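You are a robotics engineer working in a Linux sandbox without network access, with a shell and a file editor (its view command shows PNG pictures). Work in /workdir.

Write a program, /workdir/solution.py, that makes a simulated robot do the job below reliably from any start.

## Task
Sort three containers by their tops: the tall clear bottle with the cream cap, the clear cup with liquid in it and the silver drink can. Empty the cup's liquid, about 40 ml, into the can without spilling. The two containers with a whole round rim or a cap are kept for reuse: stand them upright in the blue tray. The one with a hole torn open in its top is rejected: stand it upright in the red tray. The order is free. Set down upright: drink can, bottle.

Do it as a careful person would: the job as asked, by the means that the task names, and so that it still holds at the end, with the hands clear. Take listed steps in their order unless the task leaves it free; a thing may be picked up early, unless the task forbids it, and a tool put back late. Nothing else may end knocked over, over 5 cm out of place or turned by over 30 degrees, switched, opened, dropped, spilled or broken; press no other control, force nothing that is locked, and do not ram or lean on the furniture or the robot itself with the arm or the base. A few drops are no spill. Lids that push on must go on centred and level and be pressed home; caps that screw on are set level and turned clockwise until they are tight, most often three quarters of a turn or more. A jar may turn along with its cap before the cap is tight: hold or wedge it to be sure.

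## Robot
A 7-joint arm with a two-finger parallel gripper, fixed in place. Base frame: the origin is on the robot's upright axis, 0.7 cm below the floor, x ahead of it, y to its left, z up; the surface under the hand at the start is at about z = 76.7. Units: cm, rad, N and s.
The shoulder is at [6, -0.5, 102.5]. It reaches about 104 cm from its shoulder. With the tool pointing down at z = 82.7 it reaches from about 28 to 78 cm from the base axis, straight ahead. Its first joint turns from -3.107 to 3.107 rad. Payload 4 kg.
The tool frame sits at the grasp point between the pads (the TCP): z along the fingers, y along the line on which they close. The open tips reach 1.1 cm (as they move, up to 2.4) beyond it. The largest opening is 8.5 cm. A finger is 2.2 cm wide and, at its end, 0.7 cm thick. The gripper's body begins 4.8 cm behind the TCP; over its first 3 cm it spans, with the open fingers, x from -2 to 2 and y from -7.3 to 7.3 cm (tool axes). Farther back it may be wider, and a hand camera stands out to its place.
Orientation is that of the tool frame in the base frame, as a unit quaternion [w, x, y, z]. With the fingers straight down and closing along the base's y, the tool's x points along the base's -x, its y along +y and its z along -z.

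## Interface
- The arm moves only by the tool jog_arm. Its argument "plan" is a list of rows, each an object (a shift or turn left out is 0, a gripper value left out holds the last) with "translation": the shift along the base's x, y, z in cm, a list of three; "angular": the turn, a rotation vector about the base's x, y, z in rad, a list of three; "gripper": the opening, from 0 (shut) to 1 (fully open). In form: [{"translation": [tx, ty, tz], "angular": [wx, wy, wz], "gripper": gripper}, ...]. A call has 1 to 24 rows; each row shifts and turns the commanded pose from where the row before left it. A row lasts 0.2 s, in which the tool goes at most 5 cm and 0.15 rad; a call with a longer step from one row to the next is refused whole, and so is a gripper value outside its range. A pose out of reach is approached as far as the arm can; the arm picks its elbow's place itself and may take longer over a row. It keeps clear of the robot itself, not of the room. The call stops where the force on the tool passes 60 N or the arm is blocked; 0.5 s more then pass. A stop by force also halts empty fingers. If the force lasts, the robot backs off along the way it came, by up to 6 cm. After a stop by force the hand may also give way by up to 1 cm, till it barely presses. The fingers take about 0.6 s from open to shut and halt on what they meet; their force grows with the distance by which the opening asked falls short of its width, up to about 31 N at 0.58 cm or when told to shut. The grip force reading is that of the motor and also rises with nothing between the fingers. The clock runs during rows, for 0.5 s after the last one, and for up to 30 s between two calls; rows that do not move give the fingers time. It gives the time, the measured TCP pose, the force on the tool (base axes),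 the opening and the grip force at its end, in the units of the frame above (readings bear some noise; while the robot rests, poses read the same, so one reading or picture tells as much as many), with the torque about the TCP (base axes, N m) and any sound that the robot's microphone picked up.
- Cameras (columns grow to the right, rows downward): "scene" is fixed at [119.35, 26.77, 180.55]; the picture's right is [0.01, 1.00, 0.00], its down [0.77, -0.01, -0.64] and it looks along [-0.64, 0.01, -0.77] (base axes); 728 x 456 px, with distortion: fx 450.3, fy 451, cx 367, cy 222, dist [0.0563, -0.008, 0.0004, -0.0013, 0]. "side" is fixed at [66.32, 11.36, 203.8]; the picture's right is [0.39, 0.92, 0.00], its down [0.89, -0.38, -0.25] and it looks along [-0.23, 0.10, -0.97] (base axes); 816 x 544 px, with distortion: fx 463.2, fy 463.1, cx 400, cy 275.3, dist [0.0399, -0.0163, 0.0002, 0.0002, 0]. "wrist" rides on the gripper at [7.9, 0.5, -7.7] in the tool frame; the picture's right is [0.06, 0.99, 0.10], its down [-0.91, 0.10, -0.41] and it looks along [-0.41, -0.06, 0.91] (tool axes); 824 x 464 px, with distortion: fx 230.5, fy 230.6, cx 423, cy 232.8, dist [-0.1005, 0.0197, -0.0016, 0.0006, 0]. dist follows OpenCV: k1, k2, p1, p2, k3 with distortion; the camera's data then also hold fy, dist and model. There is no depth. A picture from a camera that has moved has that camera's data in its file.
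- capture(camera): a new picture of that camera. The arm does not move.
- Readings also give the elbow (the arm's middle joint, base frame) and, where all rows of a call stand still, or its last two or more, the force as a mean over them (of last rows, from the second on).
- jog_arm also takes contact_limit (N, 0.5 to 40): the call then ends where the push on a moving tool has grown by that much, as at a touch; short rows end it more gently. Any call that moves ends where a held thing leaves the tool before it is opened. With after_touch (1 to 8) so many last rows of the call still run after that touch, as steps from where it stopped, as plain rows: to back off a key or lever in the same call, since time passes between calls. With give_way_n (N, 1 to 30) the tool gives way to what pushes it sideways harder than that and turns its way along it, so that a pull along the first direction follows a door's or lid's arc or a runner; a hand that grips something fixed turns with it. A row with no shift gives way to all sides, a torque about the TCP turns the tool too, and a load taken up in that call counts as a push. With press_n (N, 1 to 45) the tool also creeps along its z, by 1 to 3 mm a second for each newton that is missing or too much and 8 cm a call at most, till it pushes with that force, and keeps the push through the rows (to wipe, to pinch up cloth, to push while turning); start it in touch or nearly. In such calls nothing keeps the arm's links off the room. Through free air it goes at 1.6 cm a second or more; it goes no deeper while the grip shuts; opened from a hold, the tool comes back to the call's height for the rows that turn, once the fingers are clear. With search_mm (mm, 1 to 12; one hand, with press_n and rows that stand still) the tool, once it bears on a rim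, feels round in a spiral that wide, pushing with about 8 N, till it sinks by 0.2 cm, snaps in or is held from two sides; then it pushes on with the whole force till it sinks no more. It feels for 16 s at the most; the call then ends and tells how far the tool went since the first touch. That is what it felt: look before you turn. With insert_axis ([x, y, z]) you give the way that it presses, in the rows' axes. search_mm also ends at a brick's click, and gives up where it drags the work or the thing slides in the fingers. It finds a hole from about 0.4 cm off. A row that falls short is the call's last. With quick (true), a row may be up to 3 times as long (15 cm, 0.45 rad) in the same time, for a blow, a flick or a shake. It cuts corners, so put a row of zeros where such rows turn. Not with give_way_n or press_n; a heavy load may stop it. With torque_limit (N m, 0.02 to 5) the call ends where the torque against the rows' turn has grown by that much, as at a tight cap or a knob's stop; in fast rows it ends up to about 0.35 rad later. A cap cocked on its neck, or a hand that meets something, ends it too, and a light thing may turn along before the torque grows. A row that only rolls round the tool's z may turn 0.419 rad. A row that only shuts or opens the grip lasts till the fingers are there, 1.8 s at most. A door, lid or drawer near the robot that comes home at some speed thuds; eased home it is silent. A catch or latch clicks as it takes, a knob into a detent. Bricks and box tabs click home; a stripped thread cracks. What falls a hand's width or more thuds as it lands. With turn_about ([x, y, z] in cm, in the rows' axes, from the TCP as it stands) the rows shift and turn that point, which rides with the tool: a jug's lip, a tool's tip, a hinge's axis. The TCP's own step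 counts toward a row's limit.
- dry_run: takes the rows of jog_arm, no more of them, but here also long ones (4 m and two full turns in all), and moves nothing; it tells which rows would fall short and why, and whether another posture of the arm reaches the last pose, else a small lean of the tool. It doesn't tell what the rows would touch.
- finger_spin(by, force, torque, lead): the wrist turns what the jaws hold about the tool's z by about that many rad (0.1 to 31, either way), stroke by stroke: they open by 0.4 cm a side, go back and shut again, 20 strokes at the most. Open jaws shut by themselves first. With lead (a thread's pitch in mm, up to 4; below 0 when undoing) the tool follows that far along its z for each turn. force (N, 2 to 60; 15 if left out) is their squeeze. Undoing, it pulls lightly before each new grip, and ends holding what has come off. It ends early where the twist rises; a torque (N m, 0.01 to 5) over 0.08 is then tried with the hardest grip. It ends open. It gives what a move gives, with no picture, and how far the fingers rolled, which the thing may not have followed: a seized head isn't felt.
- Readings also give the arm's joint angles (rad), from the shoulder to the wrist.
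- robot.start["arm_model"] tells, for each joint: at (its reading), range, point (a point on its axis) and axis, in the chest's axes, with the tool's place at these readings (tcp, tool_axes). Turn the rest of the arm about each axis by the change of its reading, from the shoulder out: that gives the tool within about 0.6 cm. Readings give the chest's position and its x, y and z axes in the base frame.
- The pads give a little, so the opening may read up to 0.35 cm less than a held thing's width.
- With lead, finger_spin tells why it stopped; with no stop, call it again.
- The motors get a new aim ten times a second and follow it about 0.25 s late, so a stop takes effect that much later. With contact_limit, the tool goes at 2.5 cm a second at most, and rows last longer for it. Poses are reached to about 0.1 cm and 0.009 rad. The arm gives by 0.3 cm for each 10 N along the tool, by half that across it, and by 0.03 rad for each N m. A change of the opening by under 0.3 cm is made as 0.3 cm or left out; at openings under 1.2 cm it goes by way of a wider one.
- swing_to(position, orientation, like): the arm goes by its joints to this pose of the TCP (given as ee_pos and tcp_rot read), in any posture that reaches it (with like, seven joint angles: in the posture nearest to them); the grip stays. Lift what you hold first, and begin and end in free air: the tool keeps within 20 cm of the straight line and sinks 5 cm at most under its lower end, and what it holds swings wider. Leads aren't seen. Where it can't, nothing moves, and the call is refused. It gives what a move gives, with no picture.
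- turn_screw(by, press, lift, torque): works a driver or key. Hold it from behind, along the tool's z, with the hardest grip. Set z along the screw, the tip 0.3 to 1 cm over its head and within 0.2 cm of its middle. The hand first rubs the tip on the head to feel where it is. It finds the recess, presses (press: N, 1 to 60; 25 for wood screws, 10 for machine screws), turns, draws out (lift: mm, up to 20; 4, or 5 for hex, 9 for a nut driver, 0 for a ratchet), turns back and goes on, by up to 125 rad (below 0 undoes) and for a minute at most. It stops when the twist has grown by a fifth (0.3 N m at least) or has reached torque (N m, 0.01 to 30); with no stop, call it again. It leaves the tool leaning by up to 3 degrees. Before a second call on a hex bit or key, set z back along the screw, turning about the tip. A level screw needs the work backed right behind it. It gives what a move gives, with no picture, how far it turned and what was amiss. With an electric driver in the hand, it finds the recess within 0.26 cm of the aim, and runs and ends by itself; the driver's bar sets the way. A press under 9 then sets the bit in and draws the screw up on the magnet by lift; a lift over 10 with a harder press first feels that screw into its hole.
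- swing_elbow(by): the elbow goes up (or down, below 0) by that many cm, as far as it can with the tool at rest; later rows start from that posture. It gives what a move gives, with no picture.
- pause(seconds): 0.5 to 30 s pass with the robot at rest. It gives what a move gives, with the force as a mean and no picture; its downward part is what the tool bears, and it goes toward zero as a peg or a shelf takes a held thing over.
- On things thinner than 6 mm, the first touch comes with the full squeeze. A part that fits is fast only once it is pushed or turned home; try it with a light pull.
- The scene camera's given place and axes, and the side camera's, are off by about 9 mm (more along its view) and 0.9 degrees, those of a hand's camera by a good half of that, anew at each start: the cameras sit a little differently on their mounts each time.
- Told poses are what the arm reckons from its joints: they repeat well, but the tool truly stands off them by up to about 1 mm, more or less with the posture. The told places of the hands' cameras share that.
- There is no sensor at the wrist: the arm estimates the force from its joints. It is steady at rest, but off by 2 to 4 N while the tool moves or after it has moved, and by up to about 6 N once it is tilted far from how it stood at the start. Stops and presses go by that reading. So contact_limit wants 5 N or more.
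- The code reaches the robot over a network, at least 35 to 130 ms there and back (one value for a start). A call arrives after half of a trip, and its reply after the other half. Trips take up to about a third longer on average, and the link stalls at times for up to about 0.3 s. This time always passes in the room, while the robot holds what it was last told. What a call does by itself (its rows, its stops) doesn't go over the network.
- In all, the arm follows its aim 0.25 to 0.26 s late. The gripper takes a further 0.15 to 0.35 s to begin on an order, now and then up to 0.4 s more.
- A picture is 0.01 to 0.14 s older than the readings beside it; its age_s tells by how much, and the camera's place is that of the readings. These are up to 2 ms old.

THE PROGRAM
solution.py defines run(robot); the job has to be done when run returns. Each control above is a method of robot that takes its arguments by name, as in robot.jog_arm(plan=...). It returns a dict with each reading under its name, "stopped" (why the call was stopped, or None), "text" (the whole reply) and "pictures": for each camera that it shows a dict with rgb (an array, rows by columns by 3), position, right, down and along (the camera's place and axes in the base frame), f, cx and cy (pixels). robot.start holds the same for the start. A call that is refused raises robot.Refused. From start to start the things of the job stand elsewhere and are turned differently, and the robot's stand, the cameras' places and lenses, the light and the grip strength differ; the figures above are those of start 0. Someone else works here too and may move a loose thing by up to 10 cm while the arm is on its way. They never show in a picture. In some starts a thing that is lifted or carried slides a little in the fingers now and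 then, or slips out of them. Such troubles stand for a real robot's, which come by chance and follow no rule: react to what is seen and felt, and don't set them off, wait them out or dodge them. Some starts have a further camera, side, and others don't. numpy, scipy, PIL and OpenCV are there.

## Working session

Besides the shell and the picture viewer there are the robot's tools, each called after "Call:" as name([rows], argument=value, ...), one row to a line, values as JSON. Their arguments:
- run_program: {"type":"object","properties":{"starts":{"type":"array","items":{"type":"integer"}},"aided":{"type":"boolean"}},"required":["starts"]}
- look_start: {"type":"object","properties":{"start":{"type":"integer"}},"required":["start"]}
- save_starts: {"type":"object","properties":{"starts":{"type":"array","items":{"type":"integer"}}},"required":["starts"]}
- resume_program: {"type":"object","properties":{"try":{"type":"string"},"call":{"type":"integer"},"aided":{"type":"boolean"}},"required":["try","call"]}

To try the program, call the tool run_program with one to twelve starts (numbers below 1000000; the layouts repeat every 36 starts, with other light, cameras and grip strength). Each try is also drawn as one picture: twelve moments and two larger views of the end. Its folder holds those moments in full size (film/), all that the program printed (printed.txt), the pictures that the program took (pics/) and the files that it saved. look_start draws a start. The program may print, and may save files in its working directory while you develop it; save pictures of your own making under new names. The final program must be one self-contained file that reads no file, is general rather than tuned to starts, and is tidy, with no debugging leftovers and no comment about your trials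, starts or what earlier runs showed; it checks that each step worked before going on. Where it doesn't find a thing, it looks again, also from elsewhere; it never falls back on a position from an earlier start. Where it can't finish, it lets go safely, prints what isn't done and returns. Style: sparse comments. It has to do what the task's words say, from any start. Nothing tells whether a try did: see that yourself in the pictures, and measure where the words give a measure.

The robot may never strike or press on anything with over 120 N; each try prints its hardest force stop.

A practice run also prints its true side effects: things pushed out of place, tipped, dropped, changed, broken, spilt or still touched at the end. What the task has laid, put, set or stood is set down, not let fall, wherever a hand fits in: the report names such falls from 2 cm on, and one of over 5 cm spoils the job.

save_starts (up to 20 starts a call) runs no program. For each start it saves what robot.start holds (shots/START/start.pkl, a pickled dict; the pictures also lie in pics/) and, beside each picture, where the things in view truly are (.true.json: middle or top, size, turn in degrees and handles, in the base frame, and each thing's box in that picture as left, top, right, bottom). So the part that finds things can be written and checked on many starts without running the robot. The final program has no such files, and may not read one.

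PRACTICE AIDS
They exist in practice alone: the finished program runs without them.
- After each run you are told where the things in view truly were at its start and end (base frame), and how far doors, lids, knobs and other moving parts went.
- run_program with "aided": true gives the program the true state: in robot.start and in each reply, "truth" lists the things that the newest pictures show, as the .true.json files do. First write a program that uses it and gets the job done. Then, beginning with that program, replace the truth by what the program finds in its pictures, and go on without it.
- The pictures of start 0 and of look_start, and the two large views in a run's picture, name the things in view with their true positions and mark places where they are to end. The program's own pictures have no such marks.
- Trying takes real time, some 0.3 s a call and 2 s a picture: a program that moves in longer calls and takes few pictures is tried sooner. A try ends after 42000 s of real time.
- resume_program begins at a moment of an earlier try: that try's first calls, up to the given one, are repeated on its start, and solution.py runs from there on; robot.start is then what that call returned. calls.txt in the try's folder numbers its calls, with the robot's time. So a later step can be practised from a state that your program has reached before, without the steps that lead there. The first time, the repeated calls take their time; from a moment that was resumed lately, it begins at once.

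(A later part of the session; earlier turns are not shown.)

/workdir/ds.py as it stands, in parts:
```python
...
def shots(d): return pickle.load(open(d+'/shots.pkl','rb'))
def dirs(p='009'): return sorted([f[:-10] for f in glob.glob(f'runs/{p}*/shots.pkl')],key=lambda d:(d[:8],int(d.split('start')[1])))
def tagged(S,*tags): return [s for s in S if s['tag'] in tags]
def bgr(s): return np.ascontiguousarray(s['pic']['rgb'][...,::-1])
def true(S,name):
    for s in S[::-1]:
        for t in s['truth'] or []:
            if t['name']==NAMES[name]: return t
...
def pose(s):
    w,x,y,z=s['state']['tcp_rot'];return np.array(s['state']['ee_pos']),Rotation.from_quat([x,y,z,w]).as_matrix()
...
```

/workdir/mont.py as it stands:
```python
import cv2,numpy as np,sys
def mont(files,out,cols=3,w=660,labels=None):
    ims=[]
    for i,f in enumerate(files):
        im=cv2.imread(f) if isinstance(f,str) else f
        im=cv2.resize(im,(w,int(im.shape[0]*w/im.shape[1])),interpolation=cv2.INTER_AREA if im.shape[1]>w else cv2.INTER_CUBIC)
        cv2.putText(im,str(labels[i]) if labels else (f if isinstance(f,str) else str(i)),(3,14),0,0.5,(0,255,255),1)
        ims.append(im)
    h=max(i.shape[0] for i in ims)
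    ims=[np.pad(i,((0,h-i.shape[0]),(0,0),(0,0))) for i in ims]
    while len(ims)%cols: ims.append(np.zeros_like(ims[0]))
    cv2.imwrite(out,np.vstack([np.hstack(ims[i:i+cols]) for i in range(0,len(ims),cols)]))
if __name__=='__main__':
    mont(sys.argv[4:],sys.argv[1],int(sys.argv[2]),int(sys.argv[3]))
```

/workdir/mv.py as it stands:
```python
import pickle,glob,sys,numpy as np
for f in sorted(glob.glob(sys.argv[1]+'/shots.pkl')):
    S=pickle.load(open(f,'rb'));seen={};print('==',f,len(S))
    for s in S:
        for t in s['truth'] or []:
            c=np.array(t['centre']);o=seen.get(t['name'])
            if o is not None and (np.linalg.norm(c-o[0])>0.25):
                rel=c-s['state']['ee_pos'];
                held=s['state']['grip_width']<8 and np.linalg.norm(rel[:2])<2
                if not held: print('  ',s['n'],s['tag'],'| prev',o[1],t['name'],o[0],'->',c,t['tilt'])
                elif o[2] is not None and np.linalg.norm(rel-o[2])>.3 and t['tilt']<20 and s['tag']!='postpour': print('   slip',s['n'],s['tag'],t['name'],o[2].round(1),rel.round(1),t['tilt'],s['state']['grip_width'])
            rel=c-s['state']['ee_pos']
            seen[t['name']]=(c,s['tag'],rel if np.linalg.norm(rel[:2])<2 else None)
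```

Call:
run_program(starts=[2,3,4,13], aided=true)

```text
start 2: the program ran to its end; ended at 437 s after 199 calls; force stops 0; side effects: none; picture: runs/010_start2/film.png
truly, at the start (base frame, cm): alcohol dipping cup middle [34.5, -13.5, 79.9], turned 73.0 degrees; empty drink can middle [36.3, 7.8, 84.2], turned 103.0 degrees; blue sorting tray middle [37.8, 21.2, 78.9], turned -103.0 degrees; red sorting tray middle [41.6, 43.7, 78.9], turned 5.0 degrees; alcohol bottle middle [85.5, 8.7, 86.5], turned -162.0 degrees; grey heating plate plug middle [54.2, 11.7, 80.0], turned -6.0 degrees; grey USB plug middle [62.0, 10.9, 84.1], turned -6.0 degrees; white charging lead middle [60.0, 2.3, 81.0]
truly, at the end (base frame, cm): alcohol dipping cup middle [42.3, 20.2, 80.3], turned 139.0 degrees; empty drink can middle [41.8, 43.8, 84.6], turned -174.0 degrees; blue sorting tray middle [37.8, 21.2, 78.9], turned -103.0 degrees; red sorting tray middle [41.6, 43.7, 78.9], turned 5.0 degrees; alcohol bottle middle [33.3, 22.2, 85.7], turned -159.0 degrees; bottle cap middle [33.3, 22.2, 93.9], turned -159.0 degrees; grey heating plate plug middle [54.2, 11.7, 80.0], turned -6.0 degrees; grey USB plug middle [62.0, 10.9, 84.1], turned -6.0 degrees; power strip switch middle [58.3, 11.2, 79.8], turned to -11.0 degrees (shut -11.0, open 11.0); white phone charger middle [62.0, 10.9, 81.1], turned -6.0 degrees; yellow power strip middle [59.8, 11.1, 78.3], turned -6.0 degrees; black iron plug middle [65.5, 10.5, 80.0], turned -6.0 degrees; white charging lead middle [60.0, 2.3, 81.0]; beige rag middle [64.1, 51.4, 76.9], its own corners [[58.2, 58.4, 77.0], [55.7, 48.9, 76.9], [69.9, 44.6, 76.9], [72.4, 54.1, 77.0]], 100% lying open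; white tablet frame middle [74.8, 28.2, 78.4], turned -103.0 degrees
truly, parts that move: heating plate switch turns from -11 (shut) to 11 (open) degrees: -11 at the start, -11 to -11 on the way, -11 at the end; power strip switch turns from -11 (shut) to 11 (open) degrees: -11 at the start, -11 to -11 on the way, -11 at the end; pliers handle turns from 0 (shut) to 32 (open) degrees: 0 at the start, 0 to 0 on the way, 0 at the end; tweezer leaf turns from 0 (shut) to 4 (open) degrees: -0 at the start, -0 to -0 on the way, -0 at the end; soldering iron switch turns from -11 (shut) to 11 (open) degrees: -11 at the start, -11 to -11 on the way, -11 at the end; parts scale tare button slides from 0 (shut) to 2 (open) mm: -0 at the start, -0 to -0 on the way, -0 at the end

start 3: the program ran to its end; ended at 964 s after 469 calls; force stops 0; side effects: drink can broken; picture: runs/010_start3/film.png
truly, at the start (base frame, cm): alcohol dipping cup middle [41.6, 1.2, 79.2], turned 148.0 degrees; empty drink can middle [42.7, 9.9, 83.5], turned 122.0 degrees; blue sorting tray middle [41.0, 29.6, 78.2], turned 96.0 degrees; red sorting tray middle [27.9, 50.7, 78.2], turned 8.0 degrees; alcohol bottle middle [83.4, 15.2, 85.8], turned -155.0 degrees
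truly, at the end (base frame, cm): alcohol dipping cup middle [45.5, 30.2, 79.6], turned 81.0 degrees; empty drink can middle [27.9, 50.8, 83.9], turned 151.0 degrees; blue sorting tray middle [41.0, 29.6, 78.2], turned 96.0 degrees; red sorting tray middle [27.9, 50.7, 78.2], turned 8.0 degrees; alcohol bottle middle [36.5, 29.1, 85.0], turned -103.0 degrees; bottle cap middle [36.5, 29.1, 93.2], turned -103.0 degrees; grey heating plate plug middle [51.9, 14.3, 79.4], turned 1.0 degrees; grey USB plug middle [59.7, 14.5, 83.5], turned 1.0 degrees; power strip switch middle [56.0, 14.4, 79.1], turned to -11.0 degrees (shut -11.0, open 11.0); white phone charger middle [59.7, 14.5, 80.5], turned 1.0 degrees; yellow power strip middle [57.5, 14.4, 77.6], turned 1.0 degrees; black iron plug middle [63.3, 14.5, 79.4], turned 1.0 degrees; white charging lead middle [58.8, 5.7, 80.3]; white tablet frame middle [69.6, 34.7, 77.7], turned -102.0 degrees; dark green phone board middle [72.1, 14.4, 77.5], turned -89.0 degrees; beige rag middle [56.9, 54.9, 76.3], its own corners [[50.1, 61.2, 76.3], [48.8, 51.4, 76.3], [63.5, 48.9, 76.3], [64.7, 58.6, 76.3]], 100% lying open
truly, parts that move: heating plate switch turns from -11 (shut) to 11 (open) degrees: -11 at the start, -11 to -11 on the way, -11 at the end; power strip switch turns from -11 (shut) to 11 (open) degrees: -11 at the start, -11 to -11 on the way, -11 at the end; pliers handle turns from 0 (shut) to 32 (open) degrees: 0 at the start, 0 to 0 on the way, 0 at the end; tweezer leaf turns from 0 (shut) to 4 (open) degrees: -0 at the start, -0 to -0 on the way, -0 at the end; soldering iron switch turns from -11 (shut) to 11 (open) degrees: -11 at the start, -11 to -11 on the way, -11 at the end
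Trouble: the can could not be gripped.
Trouble: the can is no longer where it stood.
Trouble: the can is no longer where it stood.

start 4: the program ran to its end; ended at 416 s after 189 calls; force stops 0; side effects: none; picture: runs/010_start4/film.png
truly, at the start (base frame, cm): alcohol dipping cup middle [40.0, -6.8, 79.2], turned -45.0 degrees; empty drink can middle [32.6, 13.2, 83.4], turned -148.0 degrees; blue sorting tray middle [46.7, 29.8, 78.1], turned 95.0 degrees; red sorting tray middle [37.4, 56.7, 78.1], turned -125.0 degrees; alcohol bottle middle [85.7, 18.6, 85.7], turned -155.0 degrees
truly, at the end (base frame, cm): alcohol dipping cup middle [51.4, 30.3, 79.6], turned 25.0 degrees; empty drink can middle [37.5, 56.6, 83.8], turned -84.0 degrees; blue sorting tray middle [46.7, 29.8, 78.1], turned 95.0 degrees; red sorting tray middle [37.4, 56.7, 78.1], turned -125.0 degrees; alcohol bottle middle [42.1, 29.4, 84.9], turned -150.0 degrees; bottle cap middle [42.1, 29.4, 93.2], turned -150.0 degrees; grey USB plug middle [62.1, 18.1, 83.4], turned 1.0 degrees; grey heating plate plug middle [54.3, 18.1, 79.3], turned 1.0 degrees; white tablet frame middle [70.3, 35.7, 77.6], turned -90.0 degrees; white phone charger middle [62.1, 18.1, 80.4], turned 1.0 degrees; power strip switch middle [58.4, 18.1, 79.0], turned to -11.0 degrees (shut -11.0, open 11.0); beige rag middle [59.6, 58.6, 76.2], its own corners [[52.9, 64.9, 76.2], [51.6, 55.2, 76.2], [66.2, 52.5, 76.2], [67.6, 62.2, 76.3]], 100% lying open; yellow power strip middle [59.9, 18.1, 77.5], turned 1.0 degrees; black iron plug middle [65.7, 18.2, 79.3], turned 1.0 degrees; tweezer leaf middle [73.9, 54.9, 78.0], turned to -0.0 degrees (shut 0.0, open 4.0); curved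 tweezers middle [74.1, 54.9, 77.5], turned -65.0 degrees
truly, parts that move: heating plate switch turns from -11 (shut) to 11 (open) degrees: -11 at the start, -11 to -11 on the way, -11 at the end; power strip switch turns from -11 (shut) to 11 (open) degrees: -11 at the start, -11 to -11 on the way, -11 at the end; pliers handle turns from 0 (shut) to 32 (open) degrees: -0 at the start, -0 to -0 on the way, -0 at the end; tweezer leaf turns from 0 (shut) to 4 (open) degrees: -0 at the start, -0 to -0 on the way, -0 at the end; soldering iron switch turns from -11 (shut) to 11 (open) degrees: -11 at the start, -11 to -11 on the way, -11 at the end; parts scale tare button slides from 0 (shut) to 2 (open) mm: -0 at the start, -0 to -0 on the way, -0 at the end

start 13: the program ran to its end; ended at 395 s after 186 calls; force stops 0; side effects: none; picture: runs/010_start13/film.png
truly, at the start (base frame, cm): alcohol dipping cup middle [4.3, -22.6, 79.6], turned -64.0 degrees; empty drink can middle [9.0, -33.7, 83.9], turned -81.0 degrees; blue sorting tray middle [28.0, -26.9, 78.6], turned 176.0 degrees; red sorting tray middle [60.0, -22.7, 78.6], turned 13.0 degrees; alcohol bottle middle [21.7, -79.6, 86.2], turned 119.0 degrees; grey heating plate plug middle [18.8, -48.3, 79.8], turned -85.0 degrees; grey USB plug middle [19.5, -56.1, 83.9], turned -85.0 degrees; white charging lead middle [10.7, -57.1, 81.0]; grey heating plate cord middle [-7.5, -51.0, 77.4]; power strip switch middle [19.1, -52.4, 79.5], turned to -11.0 degrees (shut -11.0, open 11.0); white phone charger middle [19.5, -56.1, 80.9], turned -85.0 degrees; white charging plug middle [-2.4, -58.1, 77.0], turned 4.0 degrees; yellow power strip middle [19.3, -53.9, 78.0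], turned -85.0 degrees; black iron plug middle [19.8, -59.7, 79.8], turned -85.0 degrees; blue test phone middle [-10.1, -58.7, 77.0], turned 5.0 degrees
truly, at the end (base frame, cm): alcohol dipping cup middle [27.6, -31.4, 80.0], turned -39.0 degrees; empty drink can middle [60.0, -22.6, 84.3], turned -55.0 degrees; blue sorting tray middle [28.0, -26.9, 78.6], turned 176.0 degrees; red sorting tray middle [60.0, -22.7, 78.6], turned 13.0 degrees; alcohol bottle middle [28.0, -22.5, 85.4], turned -167.0 degrees; bottle cap middle [28.0, -22.5, 93.6], turned -167.0 degrees; grey heating plate plug middle [18.8, -48.3, 79.8], turned -85.0 degrees; power strip switch middle [19.1, -52.4, 79.5], turned to -11.0 degrees (shut -11.0, open 11.0); grey USB plug middle [19.5, -56.1, 83.9], turned -85.0 degrees; white phone charger middle [19.5, -56.1, 80.9], turned -85.0 degrees; yellow power strip middle [19.3, -53.9, 78.0], turned -85.0 degrees; white charging lead middle [10.7, -57.1, 81.0]; black iron plug middle [19.8, -59.7, 79.8], turned -85.0 degrees
truly, parts that move: power strip switch turns from -11 (shut) to 11 (open) degrees: -11 at the start, -11 to -11 on the way, -11 at the end; pliers handle turns from 0 (shut) to 32 (open) degrees: -0 at the start, -0 to -0 on the way, -0 at the end; tweezer leaf turns from 0 (shut) to 4 (open) degrees: -0 at the start, -0 to -0 on the way, -0 at the end
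```

```bash
cd /workdir && cat > lg.sh <<'E'
sed -E 's/ q \[[^]]*\]//; s/; the commanded pose.*//; s/, /,/g' "$@" | cut -c1-${W:-170}
E
grep -h SURVEY runs/010*/log.txt | W=400 sh lg.sh; n=$(grep -n "capture approach can" runs/010_start3/log.txt | head -1 | cut -d: -f1); sed -n "$((n-2)),$((n+48))p" runs/010_start3/log.txt | sh lg.sh; grep -h cpu runs/010*/log.txt
```

```text
   # SURVEY ['cup[4.26,-22.59,82.77]','can[8.92,-33.74,91.14]','bottle[21.73,-79.6,95.8]'] ['blue tray[27.93,-26.95,80.52] h86','red tray[59.91,-22.61,80.48] h103'] 76.5 [-0.19,-0.01,0.54] [0.13,-0.08,0.22]
   # SURVEY ['cup[34.46,-13.49,82.93]','can[36.27,7.76,91.11]','bottle[85.44,8.7,96.1]'] ['blue tray[37.78,21.26,80.8] h167','red tray[41.5,43.65,80.81] h95'] 76.8 [0.35,-0.8,-0.42] [0.14,0.5,0.02]
   # SURVEY ['cup[41.54,1.15,82.19]','can[42.73,9.84,90.43]','bottle[83.37,15.15,95.38]'] ['blue tray[40.98,29.61,80.07] h6','red tray[27.77,50.82,79.99] h98'] 76.03 [-0.05,0.49,0.48] [0.1,0.01,-0.73]
   # SURVEY ['cup[45.49,30.2,82.61]','can[42.89,9.63,90.74]','bottle[83.35,15.17,95.38]'] ['blue tray[41.0,29.64,80.07] h6','red tray[27.78,50.79,80.03] h97'] 76.05 [-0.09,0.5,0.48] [0.13,0.02,-0.75]
   # SURVEY ['cup[45.48,30.16,82.57]','can[42.95,9.52,90.71]','bottle[83.36,15.17,95.32]'] ['blue tray[41.0,29.59,80.08] h6','red tray[27.82,50.74,80.0] h98'] 76.04 [-0.1,0.51,0.52] [0.13,0.05,-0.74]
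   # SURVEY ['cup[39.99,-6.9,82.13]','can[32.63,13.16,90.76]','bottle[85.68,18.54,95.29]'] ['blue tray[46.68,29.82,80.03] h5','red tray[37.39,56.58,80.07] h145'] 76.05 [-0.16,0.07,-1.23] [0.33,0.4,-0.05]
125 swing_to 293.6 [42.86,9.61,109.19] F [-1.1,1.7,0.0] g 8.48 0.1  
   # enter [] -> station turn -50 pitch 58 cost 0.35 q[1.13,0.01,0.45,1.86,0.58,1.18,-1.5]
128 capture approach can
   # best_place [] -> [0.65,[42.74,9.76,90.43]]
   # spot_thing ['can[42.86,9.64,90.43]'] -> [42.81,9.82,90.43]
129 jog_arm 301.8 [42.83,9.78,93.93] F [-1.2,1.0,1.7] g 8.48 0.0  
131 capture approach can
   # best_place [] -> [0.72,[42.57,9.82,90.43]]
   # spot_thing ['can[42.81,9.82,90.43]'] -> [42.58,9.9,90.43]
132 jog_arm 306.9 [42.58,9.92,87.16] F [1.0,2.9,0.5] g 8.48 0.1  
133 jog_arm 308.4 [42.58,9.92,87.16] F [0.9,2.9,0.4] g 6.01 0.1  
134 jog_arm 310.0 [42.57,9.92,87.18] F [1.1,3.0,1.5] g 5.4 5.5  
135 jog_arm 311.6 [42.57,9.92,87.18] F [1.1,2.9,0.6] g 6.01 0.0  
136 jog_arm 314.1 [42.6,9.82,87.15] F [1.1,1.7,0.5] g 5.4 0.1 STOP stopped in row 3: the held thing left the tool
137 jog_arm 315.7 [42.6,9.82,87.14] F [1.0,1.9,0.4] g 6.01 0.0  
138 jog_arm 317.3 [42.6,9.82,87.14] F [0.9,1.9,0.4] g 5.12 0.1  
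139 jog_arm 318.9 [42.6,9.82,87.14] F [1.2,1.9,0.6] g 6.01 0.1  
140 jog_arm 320.5 [42.6,9.82,87.14] F [1.0,1.9,0.6] g 4.91 0.0  
141 jog_arm 322.1 [42.6,9.82,87.14] F [0.9,1.9,0.6] g 6.01 0.1  
142 jog_arm 324.1 [42.6,9.84,87.19] F [0.9,1.7,0.7] g 4.91 0.0 STOP stopped in row 3: the held thing left the tool
143 jog_arm 325.7 [42.61,9.84,87.19] F [0.9,1.9,0.6] g 8.53 0.0  
144 jog_arm 328.7 [42.6,9.88,103.11] F [-0.4,2.3,-0.3] g 8.53 0.0  
145 swing_to 330.6 [32.94,9.61,102.4] F [1.0,1.7,0.0] g 8.53 0.0  
   # enter [] -> station turn -72 pitch 70 cost 0.48 q[0.71,-0.12,0.0,2.11,0.38,1.08,-1.45]
148 capture inspect can can [42.9,9.6,83.5] tilt 0 rel [10.0,0.0,-18.9]
149 jog_arm 334.7 [42.85,19.57,102.38] F [0.3,0.8,-1.4] g 8.53 0.1  
151 capture inspect can
   # sightings ['canNone'] -> [[42.79,9.58,89.87]]
   # find_hole [] -> [1.2,0.48,-0.0]
   # inspect ['can[42.71,9.6,90.43]'] -> []
152 swing_to 338.1 [42.76,9.51,109.26] F [-0.9,1.3,0.1] g 8.53 0.1  
   # enter [] -> station turn -60 pitch 58 cost 0.20 q[0.7,0.07,0.0,1.79,0.58,1.28,-1.66]
155 capture approach can
   # best_place [] -> [0.47,[43.07,9.6,90.43]]
   # spot_thing ['can[42.71,9.6,90.43]'] -> None
156 jog_arm 340.4 [42.72,9.57,109.26] F [-1.1,2.0,-0.3] g 8.53 0.1  
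157 jog_arm 341.6 [42.72,9.57,109.26] F [-1.2,2.0,-0.2] g 8.53 0.0  
158 jog_arm 343.0 [42.68,9.58,112.2] F [-0.6,1.6,0.4] g 8.53 0.1  
159 swing_to 344.8 [33.01,9.39,102.37] F [0.2,0.8,1.0] g 8.53 0.0  
   # enter [] -> station turn -72 pitch 70 cost 0.48 q[0.7,-0.12,0.0,2.11,0.38,1.08,-1.45]
162 capture inspect can
163 jog_arm 348.8 [42.99,19.32,102.39] F [0.8,1.5,-0.2] g 8.53 0.2  
165 capture inspect can
   # sightings ['canNone'] -> [[42.87,9.57,89.97]]
   # find_hole [] -> [1.02,0.54,-0.0]
   # inspect ['can[42.86,9.58,90.43]'] -> []
166 swing_to 352.5 [42.84,9.51,109.23] F [-0.5,2.2,-0.2] g 8.53 0.0  
   # enter [] -> station turn -60 pitch 58 cost 0.20 q[0.7,0.07,0.0,1.79,0.58,1.28,-1.66]
169 capture approach can
   # best_place [] -> [0.46,[42.5,9.58,90.43]]
   # spot_thing ['can[42.86,9.58,90.43]'] -> None
   # cpu 61.557380738
   # cpu 61.965426723
   # cpu 168.72428543200002
   # cpu 60.79013394
```

```bash
cd /workdir && grep -E " g [45]\.[0-9]+ |NOTE" runs/010_start3/log.txt | sh lg.sh | head -40; for s in 2 4 13; do echo == $s; grep -E " g [45]\.[0-9]+ |NOTE" runs/010_start$s/log.txt | sh lg.sh | head -4; done; python3 - <<'E'
from ds import *
S=shots('runs/010_start3')
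L=[s for s in S if s['n'] in(131,148,151)]+tagged(S,'place can')[:1]+tagged(S,'approach can')[-1:]+tagged(S,'inspect can')[-1:]
mont([bgr(s) for s in L],'v/a.png',2,824,[(s['n'],s['tag']) for s in L])
E
```

```text
119 jog_arm 282.5 [45.65,30.3,80.45] F [-2.3,1.2,0.4] g 6.8 35.5 STOP stopped in row 18: the force on the tool changed by as much as was asked
134 jog_arm 310.0 [42.57,9.92,87.18] F [1.1,3.0,1.5] g 5.4 5.5  
136 jog_arm 314.1 [42.6,9.82,87.15] F [1.1,1.7,0.5] g 5.4 0.1 STOP stopped in row 3: the held thing left the tool
138 jog_arm 317.3 [42.6,9.82,87.14] F [0.9,1.9,0.4] g 5.12 0.1  
140 jog_arm 320.5 [42.6,9.82,87.14] F [1.0,1.9,0.6] g 4.91 0.0  
142 jog_arm 324.1 [42.6,9.84,87.19] F [0.9,1.7,0.7] g 4.91 0.0 STOP stopped in row 3: the held thing left the tool
191 jog_arm 386.2 [42.65,9.64,86.61] F [-0.6,2.1,4.3] g 5.31 0.0  
193 jog_arm 390.2 [42.63,9.64,86.65] F [-0.6,2.1,0.3] g 5.12 0.1  
195 jog_arm 393.4 [42.63,9.64,86.65] F [-0.5,2.0,0.2] g 5.0 0.1  
197 jog_arm 396.6 [42.63,9.64,86.65] F [-0.8,2.0,0.4] g 4.81 0.1  
199 jog_arm 399.8 [42.63,9.64,86.65] F [-0.8,2.0,0.5] g 4.72 0.5  
400 jog_arm 854.5 [36.46,29.14,93.38] F [-1.5,0.3,-1.0] g 3.19 38.7 STOP stopped in row 17: the force on the tool changed by as much as was asked
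429 jog_arm 898.8 [42.98,9.41,87.51] F [-1.2,1.4,0.6] g 5.31 1.2  
431 jog_arm 901.8 [42.98,9.37,87.5] F [-0.9,1.2,1.7] g 5.27 5.4  
432 jog_arm 903.4 [42.99,9.37,87.38] F [-1.0,0.7,-0.8] g 5.96 0.1  
433 jog_arm 904.8 [42.98,9.37,87.49] F [-1.0,0.6,0.0] g 5.25 11.8  
434 jog_arm 907.1 [43.04,9.37,89.44] F [-0.6,-0.3,-1.0] g 5.21 5.5  
435 jog_arm 910.5 [43.03,9.33,108.42] F [-2.1,0.0,-1.6] g 5.21 4.7  
436 swing_to 913.0 [32.98,33.53,108.41] F [-2.6,-0.2,-2.4] g 5.21 5.0  
440 jog_arm 917.9 [27.84,50.74,108.4] F [-0.8,-0.1,-1.3] g 5.21 4.9  
441 jog_arm 924.9 [27.79,50.69,92.79] F [-1.3,0.2,-1.2] g 5.21 5.5  
442 jog_arm 929.2 [27.88,50.78,87.83] F [-1.4,-1.0,-1.1] g 5.21 6.3 STOP stopped in row 18: the force on the tool changed by as much as was asked
443 jog_arm 930.8 [27.79,50.75,87.85] F [-1.5,-0.9,-0.7] g 5.96 0.0  
== 2
112 jog_arm 279.3 [42.5,20.08,80.62] F [-1.4,-0.6,-0.1] g 6.73 45.8 STOP stopped in row 20: the force on the tool changed by as much as was asked
127 jog_arm 305.6 [36.14,7.71,87.9] F [-3.5,-1.0,-1.7] g 5.27 15.2  
128 jog_arm 307.4 [36.12,7.66,89.84] F [-2.6,-0.9,-2.4] g 5.24 7.9 STOP stopped in row 6: the held thing left the tool
129 jog_arm 308.4 [36.12,7.66,89.83] F [-2.6,-0.8,-2.5] g 5.24 8.7  
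== 4
112 jog_arm 281.4 [51.72,30.1,79.98] F [0.0,-2.8,0.6] g 6.72 34.2 STOP stopped in row 18: the force on the tool changed by as much as was asked
127 jog_arm 307.6 [32.54,13.27,87.54] F [1.6,-1.2,2.6] g 5.29 7.1  
128 jog_arm 309.4 [32.55,13.31,89.52] F [0.1,-1.7,-0.8] g 5.29 7.2  
129 jog_arm 311.4 [32.55,13.33,99.94] F [-0.8,-2.3,-0.3] g 5.29 6.6 STOP stopped in row 8: the held thing left the tool
== 13
110 jog_arm 260.4 [27.82,-31.29,80.97] F [3.5,1.8,3.1] g 6.83 38.6 STOP stopped in row 17: the force on the tool changed by as much as was asked
124 jog_arm 285.1 [8.88,-33.69,87.9] F [1.3,2.2,3.3] g 5.98 0.2  
125 jog_arm 286.6 [8.88,-33.69,87.91] F [1.3,2.2,3.5] g 5.47 7.2  
126 jog_arm 288.3 [8.85,-33.63,89.88] F [0.2,2.3,0.9] g 5.47 7.3  
```

View /workdir/v/a.png

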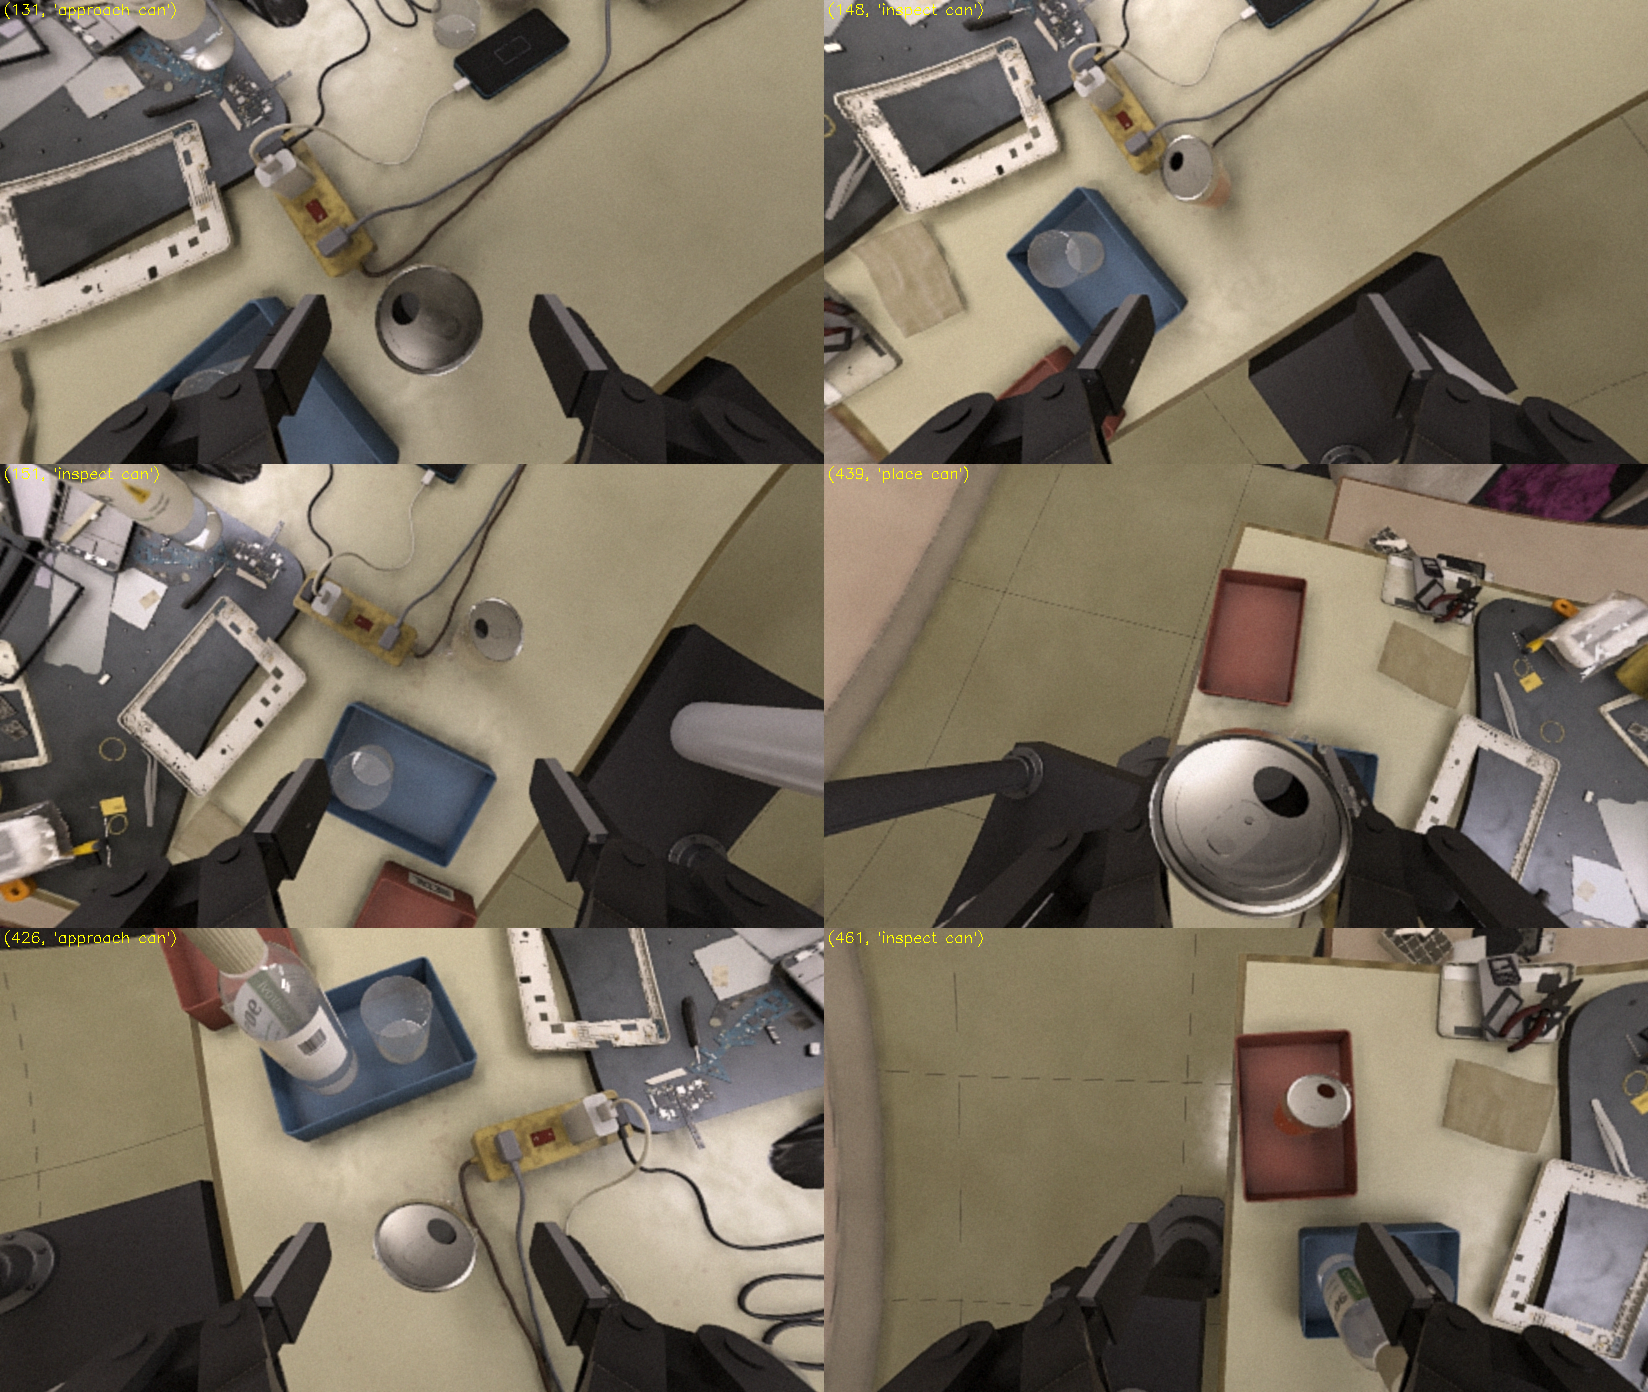

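```bash
cd /workdir && python3 mv.py 'runs/010*' | grep -v "placed\|stand \|bottle cap"; python3 - <<'E'
from ds import *
for d in dirs('010')+dirs('009'):
    S=shots(d);o=[]
    for s in S:
        t=true([s],'can')
        if t and (not o or o[-1][1]!=t['size']): o.append((s['n'],t['size']))
    print(d,o,set(k for s in S for k in (true([s],'can') or {})) if d.endswith('t3') else '')
E
for s in 2 4; do grep -A8 -B1 "left the tool" runs/010_start$s/log.txt | sh lg.sh; done
```

```text
== runs/010_start13/shots.pkl 43
   slip 92 line_up alcohol dipping cup [-0.4 -0.1 -6.7] [-0.4 -0.1 -1. ] 1 6.94
   slip 103 pour alcohol dipping cup [-0.9 -0.1 -0.5] [-0.2  0.  -1. ] 0 6.83
   slip 131 place can empty drink can [  0.1  -0.  -10.8] [ 0.1  0.  -4.1] 1 5.44
   slip 156 place bottle alcohol bottle [ -0.    0.  -13.1] [-0.1 -0.  -8.3] 0 3.16
== runs/010_start2/shots.pkl 44
   slip 94 line_up alcohol dipping cup [ 0.2  0.4 -6.5] [-0.   0.2 -0.9] 1 6.83
   slip 105 pour alcohol dipping cup [-0.2  0.7 -0.5] [-0.   0.1 -0.7] 0 6.8
   slip 134 place can empty drink can [ -0.1   0.1 -10.4] [ 0.4  0.1 -5.5] 1 5.24
   slip 169 place bottle alcohol bottle [  0.1   0.  -13.1] [-0.  -0.  -8.4] 0 3.2
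== runs/010_start3/shots.pkl 106
   slip 94 line_up alcohol dipping cup [-0.1 -0.4 -6.5] [ 0.1 -0.1 -0.8] 2 6.85
   slip 105 pour alcohol dipping cup [ 0.2 -0.5 -0.5] [ 0.  -0.1 -0.7] 2 6.85
   148 inspect can | prev approach can empty drink can [42.7  9.9 83.5] -> [42.9  9.6 83.5] 0
   248 survey | prev survey rubber band [72.8 58.9 77.5] -> [78.9 49.4 77.5] 180
   slip 397 place bottle alcohol bottle [  0.   0. -13.] [-0.1  0.  -8.3] 0 3.19
   slip 439 place can empty drink can [ -0.2  -0.1 -10.8] [ 0.1  0.  -3.9] 1 5.21
== runs/010_start4/shots.pkl 43
   slip 94 line_up alcohol dipping cup [ 0.   0.4 -6.4] [-0.2  0.4 -0.9] 1 6.8
   slip 105 pour alcohol dipping cup [-0.4  0.6 -0.4] [-0.1  0.2 -0.4] 1 6.72
   slip 134 place can empty drink can [ -0.2  -0.1 -10.9] [ 0.1  0.  -4.1] 1 5.29
   slip 159 place bottle alcohol bottle [  0.    0.  -13.1] [ 0.1  0.  -8.3] 0 3.16
runs/010_start2 [(0, [5.8, 5.7, 14.6])] 
runs/010_start3 [(0, [5.8, 5.7, 14.6])] {'tilt', 'centre', 'foot_top_z', 'size', 'yaw', 'name'}
runs/010_start4 [(0, [5.8, 5.7, 14.6])] 
runs/010_start13 [(0, [5.8, 5.7, 14.6])] 
runs/009_start1 [(0, [5.8, 5.7, 14.6])] 
runs/009_start2 [(0, [5.8, 5.7, 14.6])] 
runs/009_start3 [(0, [5.8, 5.7, 14.6])] {'tilt', 'centre', 'foot_top_z', 'size', 'yaw', 'name'}
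runs/009_start4 [(0, [5.8, 5.7, 14.6])] 
runs/009_start5 [(0, [5.8, 5.7, 14.6])] 
runs/009_start7 [(0, [5.8, 5.7, 14.6])] 
runs/009_start8 [(0, [5.8, 5.7, 14.6])] 
runs/009_start13 [(0, [5.8, 5.7, 14.6])] 
runs/009_start18 [(0, [5.8, 5.7, 14.6])] 
runs/009_start30 [(0, [5.8, 5.7, 14.6])] 
runs/009_start36 [(0, [5.8, 5.7, 14.6])] 
runs/009_start39 [(0, [5.8, 5.7, 14.6])] 
127 jog_arm 305.6 [36.14,7.71,87.9] F [-3.5,-1.0,-1.7] g 5.27 15.2  
128 jog_arm 307.4 [36.12,7.66,89.84] F [-2.6,-0.9,-2.4] g 5.24 7.9 STOP stopped in row 6: the held thing left the tool
129 jog_arm 308.4 [36.12,7.66,89.83] F [-2.6,-0.8,-2.5] g 5.24 8.7  
130 jog_arm 311.9 [36.14,7.71,109.94] F [-4.6,0.2,-3.2] g 5.24 8.4  
131 swing_to 314.5 [24.64,37.26,109.95] F [-0.1,1.7,0.8] g 5.24 8.5  
   # enter [] -> station turn -30 pitch 58 cost 0.22 q[1.32,0.03,-0.15,1.81,0.57,1.1,-1.31]
134 capture place can can [25.1,37.3,104.5] tilt 1 rel [0.4,0.1,-5.5]
   # find_tray ['red tray[41.5,43.65,80.81] h95'] -> red tray[41.42,43.65,80.81] h96
135 jog_arm 319.2 [41.53,43.64,109.95] F [-2.4,4.0,-0.6] g 5.24 8.4  
136 jog_arm 326.5 [41.45,43.65,93.55] F [0.9,-0.3,-0.3] g 5.24 8.7  
128 jog_arm 309.4 [32.55,13.31,89.52] F [0.1,-1.7,-0.8] g 5.29 7.2  
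129 jog_arm 311.4 [32.55,13.33,99.94] F [-0.8,-2.3,-0.3] g 5.29 6.6 STOP stopped in row 8: the held thing left the tool
130 jog_arm 313.6 [32.42,13.25,109.15] F [2.5,-0.4,-0.6] g 5.29 6.8  
131 swing_to 316.1 [19.71,53.18,109.12] F [0.0,-1.2,-0.5] g 5.29 6.2  
   # enter [] -> station turn -50 pitch 58 cost 0.22 q[1.62,0.47,0.0,1.25,0.56,1.37,-1.53]
134 capture place can can [19.8,53.2,105.0] tilt 1 rel [0.1,0.0,-4.1]
   # find_tray ['red tray[37.39,56.58,80.07] h145'] -> red tray[37.27,56.59,80.07] h145
135 jog_arm 320.9 [37.43,56.56,109.16] F [-2.8,-1.0,-0.3] g 5.29 6.5  
136 jog_arm 328.1 [37.36,56.51,92.84] F [-1.3,-3.4,0.1] g 5.29 6.4  
137 jog_arm 332.2 [37.35,56.58,87.96] F [-1.0,-0.8,1.0] g 5.29 6.4 STOP stopped in row 18: the force on the tool changed by as much as was asked
```

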